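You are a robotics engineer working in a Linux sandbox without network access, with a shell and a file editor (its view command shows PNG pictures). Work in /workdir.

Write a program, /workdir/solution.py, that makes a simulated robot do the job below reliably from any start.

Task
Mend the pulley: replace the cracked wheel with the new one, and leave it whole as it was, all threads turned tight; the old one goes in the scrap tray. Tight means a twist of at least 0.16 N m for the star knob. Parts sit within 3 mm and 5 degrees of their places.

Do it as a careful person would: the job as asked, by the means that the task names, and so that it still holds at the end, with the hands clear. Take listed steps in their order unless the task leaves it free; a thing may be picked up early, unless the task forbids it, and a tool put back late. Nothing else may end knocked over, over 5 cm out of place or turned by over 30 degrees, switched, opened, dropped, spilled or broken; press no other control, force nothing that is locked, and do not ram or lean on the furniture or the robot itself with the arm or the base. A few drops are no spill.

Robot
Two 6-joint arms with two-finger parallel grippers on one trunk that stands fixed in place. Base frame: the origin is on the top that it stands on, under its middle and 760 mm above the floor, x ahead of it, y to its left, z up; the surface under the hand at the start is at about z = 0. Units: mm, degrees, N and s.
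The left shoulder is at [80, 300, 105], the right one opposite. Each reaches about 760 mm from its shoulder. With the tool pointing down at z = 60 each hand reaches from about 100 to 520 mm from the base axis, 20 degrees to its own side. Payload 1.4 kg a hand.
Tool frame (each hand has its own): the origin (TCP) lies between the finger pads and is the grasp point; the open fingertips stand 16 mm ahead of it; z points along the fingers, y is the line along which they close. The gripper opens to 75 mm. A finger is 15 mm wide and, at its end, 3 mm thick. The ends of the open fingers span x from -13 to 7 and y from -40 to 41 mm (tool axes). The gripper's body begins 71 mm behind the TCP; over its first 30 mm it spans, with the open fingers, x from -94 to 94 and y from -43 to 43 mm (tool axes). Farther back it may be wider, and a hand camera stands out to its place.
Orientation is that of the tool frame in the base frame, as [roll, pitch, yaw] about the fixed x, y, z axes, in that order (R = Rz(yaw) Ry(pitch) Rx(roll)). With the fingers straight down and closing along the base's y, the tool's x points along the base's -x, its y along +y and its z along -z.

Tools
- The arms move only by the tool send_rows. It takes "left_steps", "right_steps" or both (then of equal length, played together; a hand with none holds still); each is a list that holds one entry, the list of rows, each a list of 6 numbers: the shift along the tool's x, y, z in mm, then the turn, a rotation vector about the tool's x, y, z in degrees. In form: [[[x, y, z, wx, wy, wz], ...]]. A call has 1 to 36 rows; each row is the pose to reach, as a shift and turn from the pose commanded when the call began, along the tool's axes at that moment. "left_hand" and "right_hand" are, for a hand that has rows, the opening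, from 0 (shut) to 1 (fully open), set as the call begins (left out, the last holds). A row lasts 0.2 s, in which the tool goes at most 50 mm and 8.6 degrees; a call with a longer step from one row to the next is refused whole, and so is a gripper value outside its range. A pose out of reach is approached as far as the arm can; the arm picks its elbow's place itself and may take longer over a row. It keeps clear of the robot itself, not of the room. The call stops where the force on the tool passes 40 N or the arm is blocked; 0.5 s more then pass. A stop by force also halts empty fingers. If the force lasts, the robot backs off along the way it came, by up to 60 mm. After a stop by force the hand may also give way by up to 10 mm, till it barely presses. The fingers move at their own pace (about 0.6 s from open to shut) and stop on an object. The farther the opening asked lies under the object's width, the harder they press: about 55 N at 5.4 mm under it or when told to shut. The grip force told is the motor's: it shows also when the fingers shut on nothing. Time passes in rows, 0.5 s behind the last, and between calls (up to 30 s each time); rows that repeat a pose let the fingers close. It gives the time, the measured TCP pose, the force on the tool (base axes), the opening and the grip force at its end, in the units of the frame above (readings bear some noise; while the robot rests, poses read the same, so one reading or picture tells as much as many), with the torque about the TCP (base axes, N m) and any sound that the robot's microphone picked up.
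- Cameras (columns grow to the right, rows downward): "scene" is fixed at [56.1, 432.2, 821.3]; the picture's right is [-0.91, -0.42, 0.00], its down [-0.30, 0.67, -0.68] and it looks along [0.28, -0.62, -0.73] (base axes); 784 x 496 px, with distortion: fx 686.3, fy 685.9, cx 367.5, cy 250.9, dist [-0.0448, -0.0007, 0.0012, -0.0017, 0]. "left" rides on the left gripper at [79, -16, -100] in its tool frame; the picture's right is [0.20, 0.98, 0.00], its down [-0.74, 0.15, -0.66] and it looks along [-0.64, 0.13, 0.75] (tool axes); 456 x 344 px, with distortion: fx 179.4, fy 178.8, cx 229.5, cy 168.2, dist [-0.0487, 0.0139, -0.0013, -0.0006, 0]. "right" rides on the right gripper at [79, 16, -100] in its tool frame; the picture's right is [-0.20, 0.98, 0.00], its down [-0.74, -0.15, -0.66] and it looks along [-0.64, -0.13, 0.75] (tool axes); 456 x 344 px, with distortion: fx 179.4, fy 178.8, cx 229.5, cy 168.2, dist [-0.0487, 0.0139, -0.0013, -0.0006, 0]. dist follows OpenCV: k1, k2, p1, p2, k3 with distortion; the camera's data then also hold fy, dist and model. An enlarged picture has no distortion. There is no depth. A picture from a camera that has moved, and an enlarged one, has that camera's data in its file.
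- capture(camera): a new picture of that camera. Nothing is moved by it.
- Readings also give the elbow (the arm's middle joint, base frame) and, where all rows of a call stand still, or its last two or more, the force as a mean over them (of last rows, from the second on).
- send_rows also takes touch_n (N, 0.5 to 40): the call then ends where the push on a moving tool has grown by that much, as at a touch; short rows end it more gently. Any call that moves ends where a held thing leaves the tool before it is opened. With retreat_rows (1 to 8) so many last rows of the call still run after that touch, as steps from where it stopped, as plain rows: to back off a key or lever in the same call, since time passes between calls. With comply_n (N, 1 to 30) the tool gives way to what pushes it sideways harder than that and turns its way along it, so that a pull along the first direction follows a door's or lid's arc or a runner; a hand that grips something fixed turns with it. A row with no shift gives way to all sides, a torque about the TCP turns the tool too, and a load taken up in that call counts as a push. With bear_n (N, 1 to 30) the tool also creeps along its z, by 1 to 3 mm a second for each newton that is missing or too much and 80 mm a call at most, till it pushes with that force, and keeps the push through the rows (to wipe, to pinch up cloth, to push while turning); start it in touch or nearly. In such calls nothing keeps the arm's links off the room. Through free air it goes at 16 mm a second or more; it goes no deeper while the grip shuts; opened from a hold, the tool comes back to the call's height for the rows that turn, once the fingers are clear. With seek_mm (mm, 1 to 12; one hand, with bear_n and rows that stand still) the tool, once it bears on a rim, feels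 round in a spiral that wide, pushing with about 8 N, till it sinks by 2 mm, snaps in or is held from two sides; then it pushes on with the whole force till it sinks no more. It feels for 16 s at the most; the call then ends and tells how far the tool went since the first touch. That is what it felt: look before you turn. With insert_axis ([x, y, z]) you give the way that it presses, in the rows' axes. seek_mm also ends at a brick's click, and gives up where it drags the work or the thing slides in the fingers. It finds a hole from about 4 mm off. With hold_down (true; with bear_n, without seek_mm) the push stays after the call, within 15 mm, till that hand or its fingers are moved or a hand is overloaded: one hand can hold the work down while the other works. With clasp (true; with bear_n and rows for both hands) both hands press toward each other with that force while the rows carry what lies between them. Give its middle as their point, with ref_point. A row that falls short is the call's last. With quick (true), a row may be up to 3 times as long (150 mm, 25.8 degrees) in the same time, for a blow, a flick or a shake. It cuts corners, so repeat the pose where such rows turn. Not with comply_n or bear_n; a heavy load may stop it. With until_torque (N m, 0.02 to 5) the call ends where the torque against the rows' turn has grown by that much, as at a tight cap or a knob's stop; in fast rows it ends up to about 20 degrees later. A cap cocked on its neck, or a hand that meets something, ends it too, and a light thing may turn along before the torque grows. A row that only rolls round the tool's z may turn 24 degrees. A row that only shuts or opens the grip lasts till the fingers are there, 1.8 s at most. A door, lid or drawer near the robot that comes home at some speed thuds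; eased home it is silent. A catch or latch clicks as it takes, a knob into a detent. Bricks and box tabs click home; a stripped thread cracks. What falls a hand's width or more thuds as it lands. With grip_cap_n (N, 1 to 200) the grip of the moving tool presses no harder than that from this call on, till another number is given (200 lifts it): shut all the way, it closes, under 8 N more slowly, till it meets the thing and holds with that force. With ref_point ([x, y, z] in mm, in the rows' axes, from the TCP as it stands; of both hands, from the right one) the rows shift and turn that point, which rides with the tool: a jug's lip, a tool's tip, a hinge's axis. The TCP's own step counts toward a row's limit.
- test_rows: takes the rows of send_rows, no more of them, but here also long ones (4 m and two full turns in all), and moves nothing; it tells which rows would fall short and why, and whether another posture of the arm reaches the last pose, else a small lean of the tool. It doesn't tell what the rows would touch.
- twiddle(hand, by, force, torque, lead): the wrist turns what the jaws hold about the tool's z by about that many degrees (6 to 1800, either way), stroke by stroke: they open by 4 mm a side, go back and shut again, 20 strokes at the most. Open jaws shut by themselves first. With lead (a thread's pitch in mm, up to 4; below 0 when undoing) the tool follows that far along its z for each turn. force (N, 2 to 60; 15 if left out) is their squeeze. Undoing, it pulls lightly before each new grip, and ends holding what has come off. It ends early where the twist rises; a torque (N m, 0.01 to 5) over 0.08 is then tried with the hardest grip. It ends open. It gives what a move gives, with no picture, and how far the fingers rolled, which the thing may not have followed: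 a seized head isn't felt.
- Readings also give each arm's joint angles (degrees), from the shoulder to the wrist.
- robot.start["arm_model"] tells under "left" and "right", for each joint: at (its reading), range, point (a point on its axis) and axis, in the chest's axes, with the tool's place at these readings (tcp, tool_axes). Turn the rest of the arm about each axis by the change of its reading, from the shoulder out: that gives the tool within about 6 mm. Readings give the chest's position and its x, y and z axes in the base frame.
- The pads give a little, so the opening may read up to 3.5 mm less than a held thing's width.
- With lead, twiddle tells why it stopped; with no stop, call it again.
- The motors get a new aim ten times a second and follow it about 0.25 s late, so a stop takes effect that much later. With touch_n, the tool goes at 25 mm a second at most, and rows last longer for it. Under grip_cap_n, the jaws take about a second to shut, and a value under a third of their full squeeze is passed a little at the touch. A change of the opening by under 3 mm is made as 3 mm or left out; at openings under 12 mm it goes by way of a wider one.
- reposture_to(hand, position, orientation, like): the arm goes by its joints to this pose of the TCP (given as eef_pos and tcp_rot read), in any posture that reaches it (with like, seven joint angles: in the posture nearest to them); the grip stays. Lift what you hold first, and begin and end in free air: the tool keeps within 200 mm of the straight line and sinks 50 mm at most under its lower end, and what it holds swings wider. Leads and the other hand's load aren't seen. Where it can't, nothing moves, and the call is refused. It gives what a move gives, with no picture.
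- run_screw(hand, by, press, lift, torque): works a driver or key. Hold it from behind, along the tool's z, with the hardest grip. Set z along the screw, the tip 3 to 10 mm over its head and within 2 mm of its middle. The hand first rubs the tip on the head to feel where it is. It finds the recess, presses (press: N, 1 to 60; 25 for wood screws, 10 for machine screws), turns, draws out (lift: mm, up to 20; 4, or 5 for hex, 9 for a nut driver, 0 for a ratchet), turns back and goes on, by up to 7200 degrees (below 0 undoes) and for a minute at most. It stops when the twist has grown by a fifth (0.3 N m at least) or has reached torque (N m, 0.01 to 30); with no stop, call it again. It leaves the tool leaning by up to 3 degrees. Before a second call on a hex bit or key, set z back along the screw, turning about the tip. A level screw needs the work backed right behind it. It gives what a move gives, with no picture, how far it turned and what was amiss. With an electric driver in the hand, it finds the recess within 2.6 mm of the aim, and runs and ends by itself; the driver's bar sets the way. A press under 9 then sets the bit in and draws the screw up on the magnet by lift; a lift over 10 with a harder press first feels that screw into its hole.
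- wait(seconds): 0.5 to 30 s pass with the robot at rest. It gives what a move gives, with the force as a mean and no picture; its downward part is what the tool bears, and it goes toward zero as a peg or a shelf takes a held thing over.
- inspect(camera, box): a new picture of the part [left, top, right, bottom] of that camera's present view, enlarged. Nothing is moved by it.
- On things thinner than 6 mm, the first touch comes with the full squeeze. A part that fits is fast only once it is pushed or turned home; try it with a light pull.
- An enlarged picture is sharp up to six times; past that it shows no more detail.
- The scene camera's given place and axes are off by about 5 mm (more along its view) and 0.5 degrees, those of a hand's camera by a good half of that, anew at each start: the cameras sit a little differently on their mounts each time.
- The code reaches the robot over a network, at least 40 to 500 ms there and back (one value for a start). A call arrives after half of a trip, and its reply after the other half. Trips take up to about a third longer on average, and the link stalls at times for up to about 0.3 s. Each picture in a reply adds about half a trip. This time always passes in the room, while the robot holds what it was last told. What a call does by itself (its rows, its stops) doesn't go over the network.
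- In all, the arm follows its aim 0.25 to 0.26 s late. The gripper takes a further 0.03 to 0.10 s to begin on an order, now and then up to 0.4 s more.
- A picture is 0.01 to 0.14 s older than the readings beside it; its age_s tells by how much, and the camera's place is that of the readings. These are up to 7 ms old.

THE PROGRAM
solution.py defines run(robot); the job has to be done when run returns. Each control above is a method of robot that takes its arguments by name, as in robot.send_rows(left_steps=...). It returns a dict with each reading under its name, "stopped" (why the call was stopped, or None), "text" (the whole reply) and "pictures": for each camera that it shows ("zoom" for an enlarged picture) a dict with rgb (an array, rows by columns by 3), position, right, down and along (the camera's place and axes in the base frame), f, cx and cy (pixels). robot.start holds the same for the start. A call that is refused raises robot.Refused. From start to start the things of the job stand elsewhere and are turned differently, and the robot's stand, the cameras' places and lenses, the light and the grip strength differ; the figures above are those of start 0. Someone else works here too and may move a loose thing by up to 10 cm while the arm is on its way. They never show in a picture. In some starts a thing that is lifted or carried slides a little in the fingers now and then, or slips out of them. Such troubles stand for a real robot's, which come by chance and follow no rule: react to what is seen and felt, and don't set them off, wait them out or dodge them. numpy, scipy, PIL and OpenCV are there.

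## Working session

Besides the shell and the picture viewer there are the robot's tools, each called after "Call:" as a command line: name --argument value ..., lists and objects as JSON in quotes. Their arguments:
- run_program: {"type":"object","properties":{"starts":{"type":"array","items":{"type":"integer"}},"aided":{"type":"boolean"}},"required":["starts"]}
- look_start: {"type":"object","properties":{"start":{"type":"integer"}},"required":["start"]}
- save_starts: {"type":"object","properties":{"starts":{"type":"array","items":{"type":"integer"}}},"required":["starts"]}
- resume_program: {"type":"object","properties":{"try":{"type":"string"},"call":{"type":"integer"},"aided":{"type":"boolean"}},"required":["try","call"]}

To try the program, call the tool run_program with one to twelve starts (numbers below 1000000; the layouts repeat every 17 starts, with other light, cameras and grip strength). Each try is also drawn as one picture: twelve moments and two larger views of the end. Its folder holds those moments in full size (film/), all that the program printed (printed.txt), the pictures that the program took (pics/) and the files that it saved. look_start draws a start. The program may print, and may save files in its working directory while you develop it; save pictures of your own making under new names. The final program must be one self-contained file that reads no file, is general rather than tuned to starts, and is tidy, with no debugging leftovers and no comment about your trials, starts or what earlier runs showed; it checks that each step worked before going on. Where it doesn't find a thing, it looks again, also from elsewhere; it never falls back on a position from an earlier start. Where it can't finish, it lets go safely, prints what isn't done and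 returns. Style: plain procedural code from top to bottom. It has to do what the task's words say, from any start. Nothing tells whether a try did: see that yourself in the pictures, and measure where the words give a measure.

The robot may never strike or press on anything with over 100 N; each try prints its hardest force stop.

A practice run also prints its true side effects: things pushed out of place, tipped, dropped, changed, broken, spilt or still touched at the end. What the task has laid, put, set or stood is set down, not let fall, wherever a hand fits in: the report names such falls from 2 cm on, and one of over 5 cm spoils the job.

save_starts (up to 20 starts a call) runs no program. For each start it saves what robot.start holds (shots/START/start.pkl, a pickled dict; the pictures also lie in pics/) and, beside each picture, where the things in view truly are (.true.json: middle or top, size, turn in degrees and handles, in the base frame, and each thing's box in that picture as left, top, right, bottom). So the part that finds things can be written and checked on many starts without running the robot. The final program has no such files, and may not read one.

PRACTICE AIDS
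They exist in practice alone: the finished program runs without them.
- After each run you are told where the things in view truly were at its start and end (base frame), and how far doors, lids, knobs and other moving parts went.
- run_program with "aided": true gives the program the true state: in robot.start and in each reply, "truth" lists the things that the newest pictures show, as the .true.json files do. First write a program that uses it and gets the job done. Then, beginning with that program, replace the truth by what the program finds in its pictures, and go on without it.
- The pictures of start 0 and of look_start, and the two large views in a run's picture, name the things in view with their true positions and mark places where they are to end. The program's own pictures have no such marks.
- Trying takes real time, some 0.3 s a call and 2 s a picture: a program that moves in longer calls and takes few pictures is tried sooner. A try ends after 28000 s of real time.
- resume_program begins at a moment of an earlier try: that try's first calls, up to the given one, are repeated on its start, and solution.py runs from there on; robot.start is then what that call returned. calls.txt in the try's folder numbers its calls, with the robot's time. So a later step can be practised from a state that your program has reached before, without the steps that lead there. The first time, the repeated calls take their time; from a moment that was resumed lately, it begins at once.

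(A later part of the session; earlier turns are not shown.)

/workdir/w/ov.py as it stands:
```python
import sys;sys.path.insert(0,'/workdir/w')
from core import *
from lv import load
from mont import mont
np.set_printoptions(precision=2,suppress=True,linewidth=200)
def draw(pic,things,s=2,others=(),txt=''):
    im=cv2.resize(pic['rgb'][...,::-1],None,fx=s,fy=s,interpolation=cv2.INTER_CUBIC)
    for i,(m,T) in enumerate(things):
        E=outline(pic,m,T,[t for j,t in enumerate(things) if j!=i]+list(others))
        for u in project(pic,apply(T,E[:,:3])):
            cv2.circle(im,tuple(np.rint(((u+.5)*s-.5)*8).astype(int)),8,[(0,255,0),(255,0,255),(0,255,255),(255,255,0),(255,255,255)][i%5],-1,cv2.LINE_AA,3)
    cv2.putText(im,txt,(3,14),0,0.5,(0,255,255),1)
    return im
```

```bash
cd /workdir; cat w/e0.py w/e2.py w/e3.py w/e4.py
```

```text
WHOLE=shape(BLOCK,lifted(COVER,72),lifted(WHEEL,16),bulk(lifted(KNOB,81)))
FREE=[10,10,10,4,4,4]
def survey(B):
    views=[]
    for h in('right','left'):
        home=tool_pose(h);park=tool_at(home[:3,3]+[-40,0,40],0,20);move(h,park);way=bearing(h,B[:3,3])
        for ry,lean,back,z in [(0,20,90,180),(-50,25,60,160),(-80,10,30,150),(-30,0,60,150),(30,30,20,160),(60,0,50,150),(80,15,30,150),(0,12,10,150)]:
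            for pull in range(0,120,15):
                p=np.r_[B[:2,3],z]-turn([0,0,way+ry])@[back,0,0]-turn([0,0,way])@[pull,0,0]
                T=tool_at(p,way+ry,lean)
                if slack(h,T)>4: break
            move(h,T);pause()
            pic=picture(h,apply(B,[0,0,35]),95);U,q=fit(pic,WHOLE,B,FREE,[0,0,50],30,(-4,0,4))
            if q>.5: views.append((pic,U))
        move(h,park)
    t=time.time();B=calibrate(views,B);print('cal',time.time()-t,B[:3,3],yaw_of(B),[(ARM[h]['zero'],change(ARM[h]['read mount'],ARM[h]['mount'])) for h in ARM])
    return B
def look_knob(h,K,B):
    pic=picture(h,apply(K,[0,0,14]),45);U,q=fit(pic,KNOB,K,[3,3,2,.3,.3,20],[0,0,20],6,range(-30,30,10))
    print('  knob',round(q,2),U[:3,3],round(yaw_of(U),1));return U
TIP=np.array([1.,0,16])
def hold_at(p,yaw,lean): return tool_at(p,yaw,lean)@level(-TIP)
def orbit(h,X,rad,tag,views):
    way=bearing(h,X);DEV['tag']=tag
    for ry,lean,back,z in views:
        T=tool_at(np.r_[X[:2],z]-turn([0,0,way+ry])@[back,0,0],way+ry,lean)
        if slack(h,T)>4: move(h,T);pause();picture(h,X,rad)
def down(h,T,tag):
    move(h,raised(T,12));pause();show(h,tag+' above')
    for dz in (8,4,0,-3,-6):
        move(h,raised(T,dz),mm=2,rest=3);show(h,f'{tag} dz {dz}')
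    z=tool_pose(h)[2,3]-aimed(h)[2,3]
    move(h,raised(aimed(h),z-1.5));show(h,tag+' relaxed')
def run(robot):
    e=restore(robot,'/workdir/runs/008_start6/cp_loose.pkl');B=e['B'];h='left';A=B[:3,3]
    try:
        note(NOW);P=true_pose('left pulley parts tray');S=true_pose('scrap tray')
        G=aimed(h);DEV['tag']='knob'
        y0=untool(G)[3];p=G[:3,3].copy()
        for a in (20,40,55,70,90):
            G=tool_at(p,y0+a,15);move(h,G);show(h,f'turned {a}');move(h,raised(G,4),mm=2);show(h,'pull')
            if NOW['left_ft_force'][2]>-4.5: 
                move(h,raised(G,7),mm=2);show(h,'pull more')
                if NOW['left_ft_force'][2]>-4.5: break
            move(h,G)
        else: return
        move(h,raised(G,25),mm=3);show(h,'lifted');picture(h,A+[0,0,110],45)
        way=bearing('right',A)
        move('right',tool_at(np.r_[A[:2],110]-turn([0,0,way])@[100,0,0],way,45));pause();picture('right',A+[0,0,105],40)
        yaw=untool(G)[3]
        T=tool_at(apply(P,[0,-25,4+22]),bearing(h,P[:3,3]),15)
        move(h,raised(T,100));down(h,T,'knob');picture(h,T[:3,3],45);grip(h,62);move(h,raised(aimed(h),50),mm=8);picture(h,T[:3,3],45);truths('star knob')
        move(h,raised(T,120))
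        picture('right',A+[0,0,85],25)
        move('right',tool_at([A[0]+20,A[1]-190,150],45,20))
        orbit(h,A+[0,0,80],45,'axle',[(0,20,0,140),(60,30,20,130),(-60,0,-30,150)])
        DEV['tag']='cover';cy=yaw_of(B)
        G=hold_at(A+[0,0,68],cy,20);move(h,raised(G,60),gap=56);move(h,raised(G,10));settle(h,raised(G,10));move(h,raised(aimed(h),-10),mm=3);settle(h,G);show(h,'at cover');picture(h,A+[0,0,76],80)
        grip(h,0,25);show(h,'cover gripped');picture(h,A+[0,0,76],80)
        for dz in (5,10,20):
            move(h,raised(aimed(h),dz),mm=2);show(h,'cover up')
        picture(h,A+[0,0,96],90)
        T=hold_at(apply(P,[0,-100,14-4]),yaw_of(P),20)
        move(h,raised(T,100));down(h,T,'cover');picture(h,T[:3,3],80);grip(h,56);move(h,raised(aimed(h),50),mm=8);picture(h,T[:3,3],80);truths('pulley cover')
        move(h,raised(T,130))
        orbit(h,A+[0,0,72],40,'spacer',[(60,30,20,130),(-60,0,-30,150),(30,45,40,110),(0,20,0,140)])
        way=bearing(h,A)
        G=hold_at(A+[0,0,63.5],way,20);move(h,raised(G,45),gap=45);move(h,raised(G,10));settle(h,raised(G,10));move(h,raised(aimed(h),-10),mm=3);settle(h,G);show(h,'at spacer');picture(h,A+[0,0,70],30)
        grip(h,0,25);show(h,'spacer gripped');picture(h,A+[0,0,70],30)
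        for dz in (10,15,20):
            move(h,raised(aimed(h),dz),mm=2);show(h,'spacer up')
        picture(h,A+[0,0,100],35)
        T=hold_at(apply(P,[60,15,4+3.5]),bearing(h,P[:3,3]),20)
        move(h,raised(T,100));down(h,T,'spacer');picture(h,T[:3,3],30);grip(h,45);move(h,raised(aimed(h),50),mm=8);picture(h,T[:3,3],30);truths('brass spacer')
        move(h,raised(T,130))
        h='right'
        orbit(h,A+[0,0,50],60,'old',[(60,30,20,130),(-60,0,-30,150),(0,20,0,140)])
        way=bearing(h,A)
        G=hold_at(A+[0,0,51],way,20);move(h,raised(G,60),gap=50);move(h,raised(G,10));settle(h,raised(G,10));move(h,raised(aimed(h),-10),mm=3);settle(h,G);show(h,'at old');picture(h,A+[0,0,50],60)
        grip(h,0,40);show(h,'old gripped');picture(h,A+[0,0,50],60)
        for dz in (10,20,20,20,20):
            move(h,raised(aimed(h),dz),mm=3);show(h,'old up')
        picture(h,A+[0,0,100],90)
        T=hold_at(apply(S,[0,0,4+35]),bearing(h,S[:3,3]),20)
        move(h,raised(T,100));down(h,T,'old');picture(h,T[:3,3],60);grip(h,50);move(h,raised(aimed(h),50),mm=8);picture(h,T[:3,3],120);truths('cracked wheel')
        move(h,raised(T,110))
        orbit('left',A+[0,0,50],80,'bare',[(60,30,20,130),(-60,0,-30,150),(30,45,60,100),(-40,30,40,130),(0,20,0,140)])
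        picture('left',A+[0,0,85],25)
        checkpoint('bare',B=B)
    finally: dump()
_move=move
def move(h,*a,**k):
    r=_move(h,*a,**k)
    if DEV.get('v'): show(h,'   m')
    return r
def watch_pose():
    A=PLACE['block'][:3,3];way=bearing('right',A)
    return tool_at(np.r_[A[:2],190]-turn([0,0,way])@[150,0,0],way,40)
def fetch(name,yaw=None):
    h='left';t=THING[name];DEV['tag']=name;p=where(name)[:3,3]
    yaw=bearing(h,p) if yaw is None else yaw
    move(h,gripping(np.r_[p[:2],130],yaw,20),gap=t['width']+22);move(h,gripping(p+[0,0,2*t['middle']+25],yaw,20));pause()
    T=PLACE[name]=sight(h,name)
    if name=='cover': yaw+=wrap(yaw_of(T)-yaw,180)
    G=gripping(apply(T,[0,0,t['tip']]),yaw,20)
    close_in(h,G);show(h,'at '+name);grip(h,0,30);show(h,'gripped')
    note(name,HELD,(h,inv(tool_pose(h))@T))
    move(h,raised(aimed(h),30),mm=6)
    U=sight(h,name,[5,5,5,6,6,30],10);HELD[name]=h,inv(tool_pose(h))@U
    move(h,raised(aimed(h),80))
def put(name,yaw=None):
    h='left';t=THING[name];A=PLACE['block'][:3,3]
    yaw=bearing(h,A) if yaw is None else yaw
    move(h,gripping(np.r_[A[:2],AXLE_TOP+22+t['tip']],yaw,20))
    move(h,over_axle(name,AXLE_TOP+14));pause()
    for k in range(2):
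        b=where(name);print('watch',watch(name),change(b,where(name)));R=inv(PLACE['block'])@where(name);print('   rel',R[:3,3],R[:2,2]*57.3,yaw_of(R))
        DEV['v']=0
        if k==0: close_in(h,over_axle(name,AXLE_TOP+2),HELD[name][1][:3,3])
    DEV['v']=name!='new wheel'
    r=lower(h,R[2,3]-(THREAD_TOP if name=='knob' else t['seat']));DEV['v']=0;print('lower',r)
    if r is None or r>3: raise SystemError
    if name=='knob': return
    move(h,raised(aimed(h),1));grip(h,t['width']+20);note(name,SEATED,t['seat']);move(h,raised(aimed(h),115-t['seat']),mm=10);sight(h,'block');sight(h,name,[3,3,3,2,2,3])
def run(robot):
    e=restore(robot,'/workdir/runs/010_start6/cp_bare.pkl');h='left'
    try:
        note_truth(NOW);PLACE['block']=e['B']
        for n,tn in [('new wheel',)*2,('spacer','brass spacer'),('cover','pulley cover'),('knob','star knob')]: PLACE[n]=level([-4,4,-1.5])@true_pose(tn)
        print(slack('right',watch_pose()));move('right',watch_pose(),gap=75)
        fetch('new wheel');put('new wheel');fetch('spacer');put('spacer');fetch('cover',-84);put('cover',yaw_of(PLACE['block']));fetch('knob');put('knob')
        move('right',level([-30,-90,0])@watch_pose())
        checkpoint('knob')
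        A=PLACE['block'][:3,3];G=aimed(h);way=bearing(h,A);DEV['tag']='screw'
        send(h,[spun(G,A,a) for a in range(6,61,6)]+[spun(G,A,60)]*2);show(h,'back')
        send(h,[raised(spun(G,A,60-a),-a/240) for a in range(6,121,6)]+[raised(spun(G,A,-60),-.5)]*2,until_torque=.2);show(h,'first')
        note('knob',SEATED,89.5)
        for k in range(20):
            grip(h,58);move(h,gripping(A+[0,0,SEATED['knob']+9],way+60,20),degrees=8)
            if k%4==0 or SEATED['knob']<82.6:
                PLACE['block']=sight(h,'block');K=sight(h,'knob',[.3,.3,4,.3,.3,60],5);R=inv(PLACE['block'])@K;print('knob',k,R[:3,3],yaw_of(R));SEATED['knob']=R[2,3]
            if SEATED['knob']<81.9: break
            grip(h,0,15);G=aimed(h)
            r=send(h,[raised(spun(G,A,-a),-a/240) for a in range(8,121,8)]+[raised(spun(G,A,-120),-.5)]*2,until_torque=.2);show(h,f'stroke {k}');SEATED['knob']-=.5
            if r: break
        checkpoint('near')
    finally: dump()
def run(robot):
    t0=time.time();print('wall',time.strftime('%X'))
    e=restore(robot,'/workdir/runs/012_start6/cp_knob.pkl');h='left'
    try:
        A=PLACE['block'][:3,3];G=aimed(h);way=bearing(h,A);DEV['tag']='screw'
        for a in (2,4,6,8,4,0): move(h,spun(G,A,a));show(h,f'pressed {a}')
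        G=raised(G,2);move(h,G);show(h,'eased')
        for a in (3,6,9,0): move(h,spun(G,A,a));show(h,f'eased {a}')
        move(h,raised(G,4));show(h,'pull');move(h,raised(G,-1));show(h,'down');G=raised(G,-1)
        for a in (-3,-10,-30,-60): move(h,spun(G,A,a));show(h,f'cw {a}')
        note('knob',SEATED,89.5)
        for k in range(24):
            grip(h,58);move(h,gripping(A+[0,0,SEATED['knob']+9],way+60,20),degrees=8)
            if k%4==0 or SEATED['knob']<82.6:
                PLACE['block']=sight(h,'block');K=sight(h,'knob',[.3,.3,4,.3,.3,60],5);R=inv(PLACE['block'])@K;print('knob',k,R[:3,3],yaw_of(R));SEATED['knob']=R[2,3];A=PLACE['block'][:3,3]
            grip(h,0,15);G=aimed(h)
            if SEATED['knob']>81.9:
                r=send(h,[raised(spun(G,A,-a),-a/240) for a in range(8,121,8)]+[raised(spun(G,A,-120),-.5)]*2,until_torque=.2)
            else:
                r=send(h,[raised(spun(G,A,-a),-a/240) for a in np.linspace(0,120,36)[1:]],until_torque=.15)
            show(h,f'stroke {k}');SEATED['knob']-=.5
            if r: break
        checkpoint('near');print('wall',time.time()-t0)
        grip(h,58);move(h,gripping(A+[0,0,90],way+30,20),degrees=8);pause();show(h,'open');grip(h,0,30);G=aimed(h);show(h,'shut')
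        for a in range(2,40,2):
            move(h,spun(G,A,-a));show(h,f'tight {a}')
            if a%8==0: sight(h,'knob',[.3,.3,4,.3,.3,60],5);truths('pulley cover','star knob')
        grip(h,60);move(h,raised(aimed(h),50))
    finally: dump();print('wall',time.time()-t0)
```

View /workdir/start0/pics/000_scene.png

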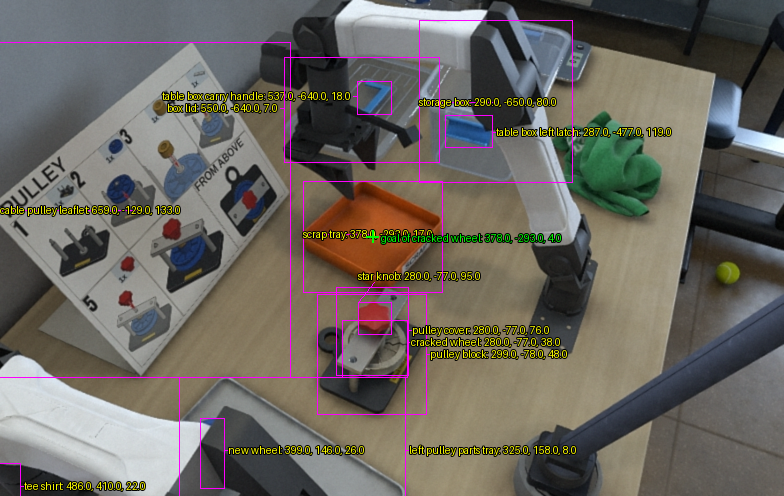

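```bash
cd /workdir; ls runs runs/013_start6 shots/0 shots/0/pics; cat shots/0/pics/*scene*.true.json | head -c 3500; cat w/fv.py w/lv.py w/mont.py
```

```text
runs:
002_start4
003_start4
004_start0
005_start0
005_start3
005_start6
006_start0
007_start0
008_start6
009_start6
010_start6
011_start6
012_start6
013_start6

runs/013_start6:
arm.pkl
calls.txt
cp_near.pkl
film
film.png
log.pkl
pics
printed.txt
sent.pkl
solution.py

shots/0:
pics
start.pkl

shots/0/pics:
000_left.json
000_left.png
000_left.true.json
000_right.json
000_right.png
000_right.true.json
000_scene.json
000_scene.png
000_scene.true.json
{"time_s": 0.0, "things": [{"name": "pulley block", "centre": [299.0, -78.0, 48.0], "size": [152.0, 139.0, 96.0], "yaw": -93.0, "tilt": 0, "foot_top_z": [0.0, 96.0], "box": [317, 294, 426, 414]}, {"name": "new wheel", "centre": [399.0, 146.0, 26.0], "size": [88.0, 86.0, 44.0], "yaw": -100.0, "tilt": 0, "foot_top_z": [4.0, 48.0], "box": [200, 418, 224, 488]}, {"name": "pulley cover", "centre": [280.0, -77.0, 76.0], "size": [140.0, 36.0, 8.0], "yaw": -93.0, "tilt": 0, "foot_top_z": [72.0, 80.0], "box": [336, 287, 408, 375]}, {"name": "star knob", "centre": [280.0, -77.0, 95.0], "size": [43.0, 43.0, 28.0], "yaw": -93.0, "tilt": 0, "foot_top_z": [81.0, 109.0], "box": [358, 302, 391, 334]}, {"name": "cracked wheel", "centre": [280.0, -77.0, 38.0], "size": [88.0, 86.0, 44.0], "yaw": -93.0, "tilt": 0, "foot_top_z": [16.0, 60.0], "box": [342, 320, 407, 377]}, {"name": "scrap tray", "top": [378.0, -293.0, 4.0], "size": [164.0, 164.0], "yaw": -102.0}, {"name": "scrap tray", "centre": [378.0, -293.0, 17.0], "size": [170.0, 170.0, 34.0], "yaw": -102.0, "tilt": 0, "foot_top_z": [0.0, 34.0], "box": [303, 181, 442, 292]}, {"name": "tee shirt", "centre": [486.0, 410.0, 22.0], "corners":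 [[301.0, 325.0, 9.0], [741.0, 296.0, 3.0], [746.0, 495.0, 13.0], [241.0, 445.0, 2.0]], "top_z": 77.0, "own_corners": [[741.0, 296.0, 3.0], [740.0, 459.0, 9.0], [396.0, 505.0, 35.0], [385.0, 303.0, 46.0]], "lies_open": 0.34, "neck": [265.0, 414.0, 8.0], "box": [-58, 463, 20, 524]}, {"name": "left pulley parts tray", "centre": [325.0, 158.0, 8.0], "size": [200.0, 300.0, 16.0], "yaw": -100.0, "tilt": 0, "foot_top_z": [0.0, 16.0], "box": [179, 377, 405, 526]}, {"name": "table box left latch", "centre": [287.0, -477.0, 119.0], "handles": [[287.0, -478.0, 111.0]], "moves": "turns", "axis": [-1.0, -0.02, 0.0], "pivot": [287.0, -484.0, 138.0], "now": 148.0, "shut_open": [0.0, 150.0], "box": [445, 115, 492, 147]}, {"name": "cable pulley leaflet", "centre": [659.0, -129.0, 133.0], "size": [420.0, 193.0, 265.0], "yaw": -91.0, "tilt": 0, "foot_top_z": [0.0, 265.0], "box": [-13, 42, 290, 377]}, {"name": "shorts", "centre": [489.0, 609.0, 10.0], "corners": [[279.0, 455.0, 2.0], [742.0, 538.0, 14.0], [689.0, 740.0, 13.0], [247.0, 740.0, 4.0]], "top_z": 40.0, "own_corners": [[227.0, 706.0, 2.0], [277.0, 475.0, 2.0], [742.0, 538.0, 14.0], [687.0, 736.0, 2.0]], "lies_open": 0.49, "neck": [722.0, 620.0, 6.0]}, {"name": "storage box", "centre": [290.0, -650.0, 80.0], "size": [326.0, 202.0, 160.0], "yaw": -89.0, "tilt": 0, "foot_top_z": [0.0, 160.0], "box": [419, 20, 572, 182]}, {"name": "table box carry handle", "centre": [537.0, -640.0, 18.0], "handles": [[526.0, -639.0, 18.0]], "moves": "turns", "axis": [0.03, 1.0, 0.0], "pivot": [570.0, -641.0, 18.0], "now": -0.0, "shut_open": [0.0, 92.0], "box": [357, 81, 391, 114]}, {"name": "box lid", "centre": [550.0, -640.0, 7.0], "size": [336.0, 212.0, 13.0], "yaw": -92.0, "tilt": 0, "foot_top_z": [0.0, 13.0], "box": [284, 57, 439, 162]}, {"name":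 "sports vest", "centre": [470.0, 707.0, 37.0], "corners": [[658.0, 605.0, 43.0], [698.0, 700.0, 13.0], [265.0, 766.0, 4.0], [282.0, 630.0, 31.0]], "top_z": 90.0, "own_corners": [[264.0, 747.0, 2.0], [693.0, 684.0, 9.0], [563.0, 715.0, 41.0], [338.0, 748.0, 40.0]], "lies_open": 0.3, "neck": [446.0, 721.0, 72.0]}]}# fv.py RUN cols scale idx,.. : logged fits drawn on their pictures
from ov import *
import core
L=load(sys.argv[1]);ims=[]
for i in [int(i) for i in sys.argv[4].split(',')]:
    l=L[i];pic=l['pic'];th=[];txt=f"{i} {l['cam']} "
    for n,T,q,g,S in l['fits']:
        core.SEATED.clear();core.SEATED.update(S);th.append((form_of(n),T));txt+=f'{n} {q:.2f} '
    o=[(fingers(l['now'][l['cam']+'_finger_gap']),pic['tool'])] if 'tool' in pic else []
    ims.append(draw(pic,th,2 if pic['rgb'].shape[1]<500 else 1,o,txt))
mont(ims,'/workdir/w/a.png',int(sys.argv[2]),float(sys.argv[3]))
import sys,pickle,glob,cv2
sys.path.insert(0,'/workdir/w')
from mont import mont
def rdir(n):
    n=str(n).split(':');return glob.glob(f'/workdir/runs/{int(n[0]):03d}_'+('start'+n[1] if len(n)>1 else '*'))[0]
def load(n,f='log.pkl'): return pickle.load(open(rdir(n)+'/'+f,'rb'))
if __name__=='__main__':
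    L=load(sys.argv[1]);idx=[int(i) for i in sys.argv[4].split(',')] if len(sys.argv)>4 else range(len(L))
    ims=[]
    for i in idx:
        im=L[i]['pic']['rgb'][...,::-1].copy();cv2.putText(im,f"{i} {L[i]['cam']} {L[i]['tag']}",(3,14),0,0.5,(0,255,255),1);ims.append(im)
    mont(ims,'/workdir/w/a.png',int(sys.argv[2]),float(sys.argv[3]));print(len(L))
import sys,cv2,numpy as np
def mont(fs,out,cols=2,scale=1.0,lab=True):
    ims=[]
    for f in fs:
        im=cv2.imread(f) if isinstance(f,str) else f
        if scale!=1: im=cv2.resize(im,None,fx=scale,fy=scale,interpolation=cv2.INTER_AREA if scale<1 else cv2.INTER_CUBIC)
        if lab and isinstance(f,str): cv2.putText(im,f[-34:],(3,12),0,0.4,(0,255,255),1)
        ims.append(im)
    h=max(i.shape[0] for i in ims);w=max(i.shape[1] for i in ims)
    rows=(len(ims)+cols-1)//cols
    o=np.zeros((rows*h,cols*w,3),np.uint8)
    for k,i in enumerate(ims): o[k//cols*h:k//cols*h+i.shape[0],k%cols*w:k%cols*w+i.shape[1]]=i
    cv2.imwrite(out,o)
if __name__=='__main__':
    mont(sys.argv[4:],sys.argv[1],int(sys.argv[2]),float(sys.argv[3]))
```

```bash
cd /workdir; grep -E "^(stroke 1[4-9]|stroke [0-2] |open|shut|tight|knob|pressed|eased|pull|down|cw)" runs/013_start6/printed.txt | cut -c1-230 | sed 's/  */ /g'; tail -5 runs/013_start6/printed.txt | cut -c1-400; grep -E "^(turned|pull|lifted)" runs/010_start6/printed.txt | cut -c1-200| sed 's/  */ /g'; cat w/ov.py; cat runs/013_start6/pics/*zoom*.json | head -c 700
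```

```text
pressed 2 t=853.9 [224. 13.1 113.6 -56.7 20.9 -0.8] err [-1.1 0.6 4.1 -0.3 0.2 -0.1] F [0.7, 1.0, 5.9] T [-0.01, 0.09, -0.07] g 42.2 28.5 
pressed 4 t=855.1 [223.9 13.1 113.6 -55.3 21. -0.8] err [-1. 0.7 4. -0.3 0.2 -0.6] F [1.6, 0.9, 9.1] T [-0.02, 0.18, -0.16] g 42.2 29.5 
pressed 6 t=856.4 [224.1 13. 113.6 -54.8 21.1 -0.5] err [-0.7 0.7 4.1 -0.2 -0.1 -2. ] F [0.6, 1.4, 4.3] T [-0.03, 0.11, -0.38] g 42.2 28.1 
pressed 8 t=857.6 [224.6 12.6 113.6 -53.3 20.9 -0.4] err [-0.1 0.4 4.1 -0.1 -0. -2.5] F [-0.2, 0.4, 6.7] T [0.07, -0.03, -0.41] g 41.9 28.3 
pressed 4 t=858.8 [225.3 12.7 113.3 -53.4 20.9 -0.5] err [ 0.4 0.2 3.8 -0.1 0. 1.4] F [-0.5, 1.2, 5.7] T [0.03, -0.04, 0.07] g 41.9 27.9 
pressed 0 t=860.0 [225.6 12.8 113.2 -57.4 20.9 -0.4] err [ 0.4 0.2 3.6 -0.1 -0. 1.4] F [-1.0, 1.5, 6.7] T [-0.09, 0.1, 0.06] g 41.9 28.2 
eased t=861.2 [225.4 12.7 113.6 -57.5 21. -0.4] err [ 0.3 0.1 2.1 -0.1 -0.1 1.3] F [-0.6, 1.9, 0.2] T [-0.12, 0.07, 0.07] g 41.9 28.2 
eased 3 t=862.4 [225.2 12.7 113.7 -56.4 20.9 -0.6] err [ 0.3 0.3 2.1 -0.2 0.1 -0.6] F [0.5, -1.1, 4.2] T [0.12, -0.14, -0.05] g 41.9 27.9 
eased 6 t=863.6 [225.5 12.8 113.8 -53.3 21. -0.6] err [ 0.7 0.5 2.3 -0.3 0. -0.5] F [-0.5, -1.3, 1.0] T [0.2, -0.32, -0.11] g 41.9 28.4 
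eased 9 t=864.8 [224.7 12. 113.9 -52.2 21.2 -0.4] err [ 0.1 -0.1 2.4 -0.2 -0.2 -2.4] F [1.0, -1.6, 3.8] T [0.05, -0.04, -0.4] g 41.9 27.8 
eased 0 t=866.2 [225.6 12.5 113.8 -57.2 21. -0.5] err [ 0.4 -0.1 2.3 -0.2 -0. 1.5] F [0.0, 1.3, 1.3] T [-0.14, 0.14, 0.09] g 41.9 27.7 
pull t=867.4 [226.1 12.4 114.6 -57.5 20.8 -0.5] err [ 1. -0.1 -0.9 -0. 0.1 1.2] F [-1.3, 1.3, -9.2] T [-0.11, -0.01, 0.08] g 41.9 27.6 
down t=868.6 [225.3 12.5 113.6 -57.6 20.9 -0.6] err [ 0.1 -0.1 3.1 -0.2 0.1 1.1] F [0.4, -1.6, 4.9] T [0.05, 0.16, 0.03] g 41.9 28.1 
cw -3 t=869.8 [225.3 12.5 113.6 -60.1 20.8 -0.7] err [-0.1 -0.3 3.1 -0.1 0.2 1.6] F [0.1, 1.2, 3.4] T [-0.02, 0.27, 0.1] g 41.9 27.4 
cw -10 t=871.2 [225.7 12.8 113.5 -67.2 21.1 -0.7] err [-0.3 -0.1 3. -0.4 0.1 1.6] F [1.5, -0.9, 5.6] T [0.01, 0.24, 0.1] g 41.9 27.6 
cw -30 t=873.0 [227.5 13.4 113.5 -87.1 21.2 -0.7] err [ 0. 0.2 3. -0.3 0.2 1.6] F [-0.9, 2.0, 1.4] T [0.06, 0.25, 0.05] g 41.9 27.5 
cw -60 t=875.2 [ 229.6 12.8 113. -117.3 20.9 -0.5] err [-0.2 0.3 2.5 -0. 0.1 1.5] F [-1.6, 1.8, 1.2] T [0.03, 0.16, 0.06] g 41.9 27.4 
knob 0 [-0.4 0.3 90.2] -6.850020954626953
stroke 0 t=888.7 [ 231. 14.1 115. -118.8 19.8 -0.1] err [ 0.8 1.6 0.6 0.3 -0. 1.2] F [-2.6, 2.4, -0.6] T [-0.07, -0.03, 0.08] g 42.2 12.4 
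stroke 1 t=901.5 [ 230.7 14. 114.8 -118.4 19.9 -0.3] err [0.7 1.7 1.2 0.2 0.2 1.6] F [-1.9, 0.8, 0.7] T [0.11, 0.12, 0.03] g 42.5 11.3 
stroke 2 t=914.2 [ 230.6 13.9 114.7 -118.5 19.9 -0.2] err [0.5 1.6 1.6 0.2 0.1 1.5] F [-0.7, 2.7, 0.0] T [0.2, 0.16, 0.06] g 42.5 10.8 
knob 4 [-0.3 0.4 88.1] -2.3478811935726482
knob 8 [-0.4 0.3 86.2] 2.93965603403042
knob 12 [-0.5 0.3 84.5] 9.131972788869074
stroke 14 t=1071.2 [ 230.3 14. 108.6 -118.3 19.5 -0. ] err [ 0.5 1.8 1.1 0.5 -0.3 1.8] F [-1.2, 1.7, 0.1] T [0.22, 0.23, 0.05] g 41.2 14.8 
stroke 15 t=1084.0 [ 230.5 14. 108.1 -118.6 19.9 -0.1] err [0.7 1.7 1.1 0.2 0. 1.4] F [-2.3, 2.0, -0.7] T [0.19, 0.02, 0.05] g 41.2 14.4 
knob 16 [-0.3 0.4 82. ] 14.9091631981298
stroke 16 t=1097.7 [ 230.6 13.7 106.7 -118.5 19.8 -0.1] err [ 0.8 1.2 0.2 0.2 -0. 1.5] F [-1.2, 0.2, 0.7] T [0.23, 0.08, 0.07] g 41.5 14.7 
knob 17 [-0.3 0.4 81.6] 15.45967243298386
stroke 17 t=1112.6 [225.8 13.1 107.3 -65.3 19.6 -0.1] err [0. 0. 0. 0. 0. 0.] F [-0.1, -1.5, -0.2] T [0.02, -0.17, -0.15] g 41.5 14.2 ['stopped in row 21 (left hand): the torque grew by the amount asked; the commanded pose is n
open t=1118.6 [224.1 9. 106.6 -29.3 20.1 -0.7] err [ 0.5 -1.8 0.6 -0.6 0.2 0.5] F [0.0, 1.2, -0.3] T [0.01, 0.05, -0.04] g 58.3 0.0 
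shut t=1121.0 [224.3 9.9 106.1 -29.4 20.1 -0.2] err [ 0.7 -0.9 0.2 -0.2 -0. 0.6] F [1.4, -1.4, 1.0] T [-0.09, 0.09, -0.11] g 41.5 28.6 
tight 2 t=1122.3 [224.6 10.2 105.9 -29.6 20.2 -0.3] err [ 1. -0.8 -0. -0.3 -0.1 2.4] F [0.4, -3.3, 3.7] T [0.26, 0.0, 0.21] g 41.5 28.2 
tight 4 t=1123.5 [225.2 10.6 105.7 -31.1 20.4 -0.2] err [ 1.5 -0.5 -0.2 -0.3 -0.2 2.9] F [-1.6, -0.3, 0.3] T [0.25, -0.08, 0.25] g 41.5 28.6 
tight 6 t=1124.8 [224.8 10.4 105.9 -33. 20.2 -0.2] err [ 1. -0.8 -0.1 -0.3 -0.1 3. ] F [0.0, -1.9, 1.0] T [-0.05, 0.04, 0.26] g 41.5 28.2 
tight 8 t=1126.0 [224.9 10.8 105.9 -35. 20.3 -0.1] err [ 1. -0.5 -0.1 -0.3 -0.2 3. ] F [1.1, -2.5, 2.6] T [-0.04, 0.03, 0.29] g 41.2 27.6 
tight 10 t=1127.6 [224.9 10.9 105.8 -37. 20.5 -0.1] err [ 0.9 -0.6 -0.1 -0.4 -0.3 3. ] F [0.8, -0.7, -0.1] T [0.02, 0.02, 0.3] g 41.2 27.7 
tight 12 t=1128.8 [225.5 11.2 105.9 -38.9 20.4 -0.1] err [ 1.4 -0.3 -0. -0.4 -0.2 3.2] F [0.5, -1.9, 2.7] T [0.11, -0.07, 0.33] g 41.2 28.1 
tight 14 t=1130.0 [225.4 11. 105.8 -40.8 20. -0.1] err [ 1.2 -0.7 -0.1 -0.1 0. 3.3] F [-2.0, 2.0, -0.6] T [-0.08, -0.08, 0.34] g 41.2 28.5 
tight 16 t=1131.2 [225.3 11.3 105.9 -42.4 20.1 -0.2] err [ 1. -0.5 -0.1 -0.2 0.1 3.6] F [0.0, -2.9, 3.0] T [-0.01, -0.02, 0.3] g 41.2 27.5 
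tight 18 t=1132.7 [225.5 11.4 106. -44.6 20.1 -0.1] err [ 1.1 -0.5 0. -0.2 0. 3.4] F [0.5, -2.1, 2.3] T [0.04, -0.01, 0.35] g 41.2 28.0 
tight 20 t=1133.9 [225.4 11.5 105.9 -45.8 20.1 -0.2] err [ 0.8 -0.5 -0. -0.2 0.1 4.2] F [-0.9, -0.7, 0.1] T [-0.07, 0.0, 0.54] g 41.2 27.4 
tight 22 t=1135.2 [225.3 11.4 105.9 -47.1 19.9 -0.3] err [ 0.6 -0.7 -0. -0.1 0.2 4.9] F [-0.8, -0.8, 1.1] T [-0.02, 0.0, 0.56] g 41.2 26.6 
tight 24 t=1136.4 [225.4 11.8 106. -48.9 20. -0.3] err [ 0.6 -0.5 0.1 -0.2 0.2 5.1] F [0.1, -2.4, 1.9] T [0.02, 0.0, 0.59] g 41.2 27.0 
tight 26 t=1138.0 [225.9 12.2 106. -51.3 19.8 -0.4] err [ 1. -0.1 0.1 -0.1 0.4 4.7] F [-0.7, 0.2, 0.4] T [0.01, -0.02, 0.57] g 41.2 27.1 
tight 28 t=1139.2 [225.7 12.7 105.8 -53. 19.9 -0.5] err [ 0.7 0.3 -0.1 -0.2 0.4 5. ] F [-0.5, -1.4, 2.8] T [0.1, -0.01, 0.61] g 41.2 27.4 
tight 30 t=1140.4 [225.9 12.9 105.6 -55.3 19.9 -0.4] err [ 0.7 0.4 -0.2 -0.1 0.4 4.6] F [-1.7, 1.5, 0.0] T [-0.03, 0.03, 0.54] g 41.2 27.2 
tight 32 t=1141.6 [226.2 12.5 105.6 -57.5 19.8 -0.5] err [ 0.9 -0. -0.3 -0.1 0.5 4.4] F [-1.6, 1.6, 0.2] T [-0.13, 0.07, 0.53] g 41.2 26.8 
tight 34 t=1143.0 [226.5 12.9 105.6 -58.5 20. -0.5] err [ 1. 0.3 -0.3 -0.2 0.4 5.4] F [0.5, -2.2, 2.8] T [0.06, 0.02, 0.62] g 41.2 26.7 
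tight 36 t=1144.2 [227. 13. 105.5 -61.1 19.9 -0.4] err [ 1.3 0.3 -0.4 -0.1 0.4 4.8] F [-1.2, 1.5, 1.0] T [-0.09, 0.03, 0.51] g 41.2 26.5 
tight 38 t=1145.4 [227.1 13.2 105.8 -62.8 19.9 -0.5] err [ 1.3 0.4 -0.1 -0.2 0.4 5.1] F [0.1, -1.1, 2.6] T [0.07, 0.05, 0.63] g 41.2 26.8 
   truth [('pulley cover', 231.0, 8.0, 76.0, -129.0, 0), ('star knob', 232.0, 8.0, 95.0, 17.0, 0)]
tight 34 t=1143.0 [226.5  12.9 105.6 -58.5  20.   -0.5] err [ 1.   0.3 -0.3 -0.2  0.4  5.4] F [0.5, -2.2, 2.8] T [0.06, 0.02, 0.62] g 41.2 26.7 
tight 36 t=1144.2 [227.   13.  105.5 -61.1  19.9  -0.4] err [ 1.3  0.3 -0.4 -0.1  0.4  4.8] F [-1.2, 1.5, 1.0] T [-0.09, 0.03, 0.51] g 41.2 26.5 
tight 38 t=1145.4 [227.1  13.2 105.8 -62.8  19.9  -0.5] err [ 1.3  0.4 -0.1 -0.2  0.4  5.1] F [0.1, -1.1, 2.6] T [0.07, 0.05, 0.63] g 41.2 26.8 
wall 851.9222679138184
turned 20 t=424.8 [226.4 9. 112.9 -26.5 14.7 -0.5] err [-1.8 -0.3 0.9 -0.2 0.5 0.1] F [-0.2, 1.0, 0.0] T [-0.04, 0.05, -0.06] g 41.9 24.7 
pull t=426.4 [226.9 9.2 116.6 -26.5 14.7 -0.6] err [-1.4 -0. 0.6 -0.3 0.5 0. ] F [0.5, 1.8, -1.4] T [0.0, 0.02, -0.01] g 41.9 24.2 
pull more t=427.9 [227.2 9.5 119.5 -26.4 14.7 -0.5] err [-1. 0.2 0.5 -0.2 0.5 0.2] F [-1.0, 1.2, -2.0] T [0.0, 0.01, -0.07] g 41.9 25.1 
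lifted t=430.3 [227.8 9.2 138. -26.3 14.9 -0.6] err [-0.4 -0.1 1.1 -0.4 0.3 0.2] F [-0.6, 1.1, -2.6] T [-0.01, 0.01, 0.0] g 41.9 24.0 
import sys;sys.path.insert(0,'/workdir/w')
from core import *
from lv import load
from mont import mont
np.set_printoptions(precision=2,suppress=True,linewidth=200)
def draw(pic,things,s=2,others=(),txt=''):
    im=cv2.resize(pic['rgb'][...,::-1],None,fx=s,fy=s,interpolation=cv2.INTER_CUBIC)
    for i,(m,T) in enumerate(things):
        E=outline(pic,m,T,[t for j,t in enumerate(things) if j!=i]+list(others))
        for u in project(pic,apply(T,E[:,:3])):
            cv2.circle(im,tuple(np.rint(((u+.5)*s-.5)*8).astype(int)),8,[(0,255,0),(255,0,255),(0,255,255),(255,255,0),(255,255,255)][i%5],-1,cv2.LINE_AA,3)
    cv2.putText(im,txt,(3,14),0,0.5,(0,255,255),1)
    return im
{"position": [114.8, -15.3, 191.1], "right": [-0.2155, 0.9694, -0.1177], "down": [0.4837, 0.2107, 0.8495], "along": [0.8483, 0.1262, -0.5143], "f": 241.6, "cx": 216.3, "cy": 237.2, "age_s": 0.12}{"position": [114.7, -15.1, 191.3], "right": [-0.217, 0.9693, -0.1158], "down": [0.4839, 0.2098, 0.8496], "along": [0.8478, 0.1282, -0.5146], "f": 593.4, "cx": 212.3, "cy": 248.1, "age_s": 0.123}{"position": [115.1, -14.8, 188.6], "right": [-0.2128, 0.9701, -0.1162], "down": [0.484, 0.2081, 0.8499], "along": [0.8488, 0.1246, -0.5139], "f": 240.8, "cx": 217.0, "cy": 235.6, "age_s": 0.106}{"position": [115.2, -14.9, 188.9], "right": [-0.2131, 0.9702, -0.1153], "down": [0.4842, 0.2074, 0.85], "along": [
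```

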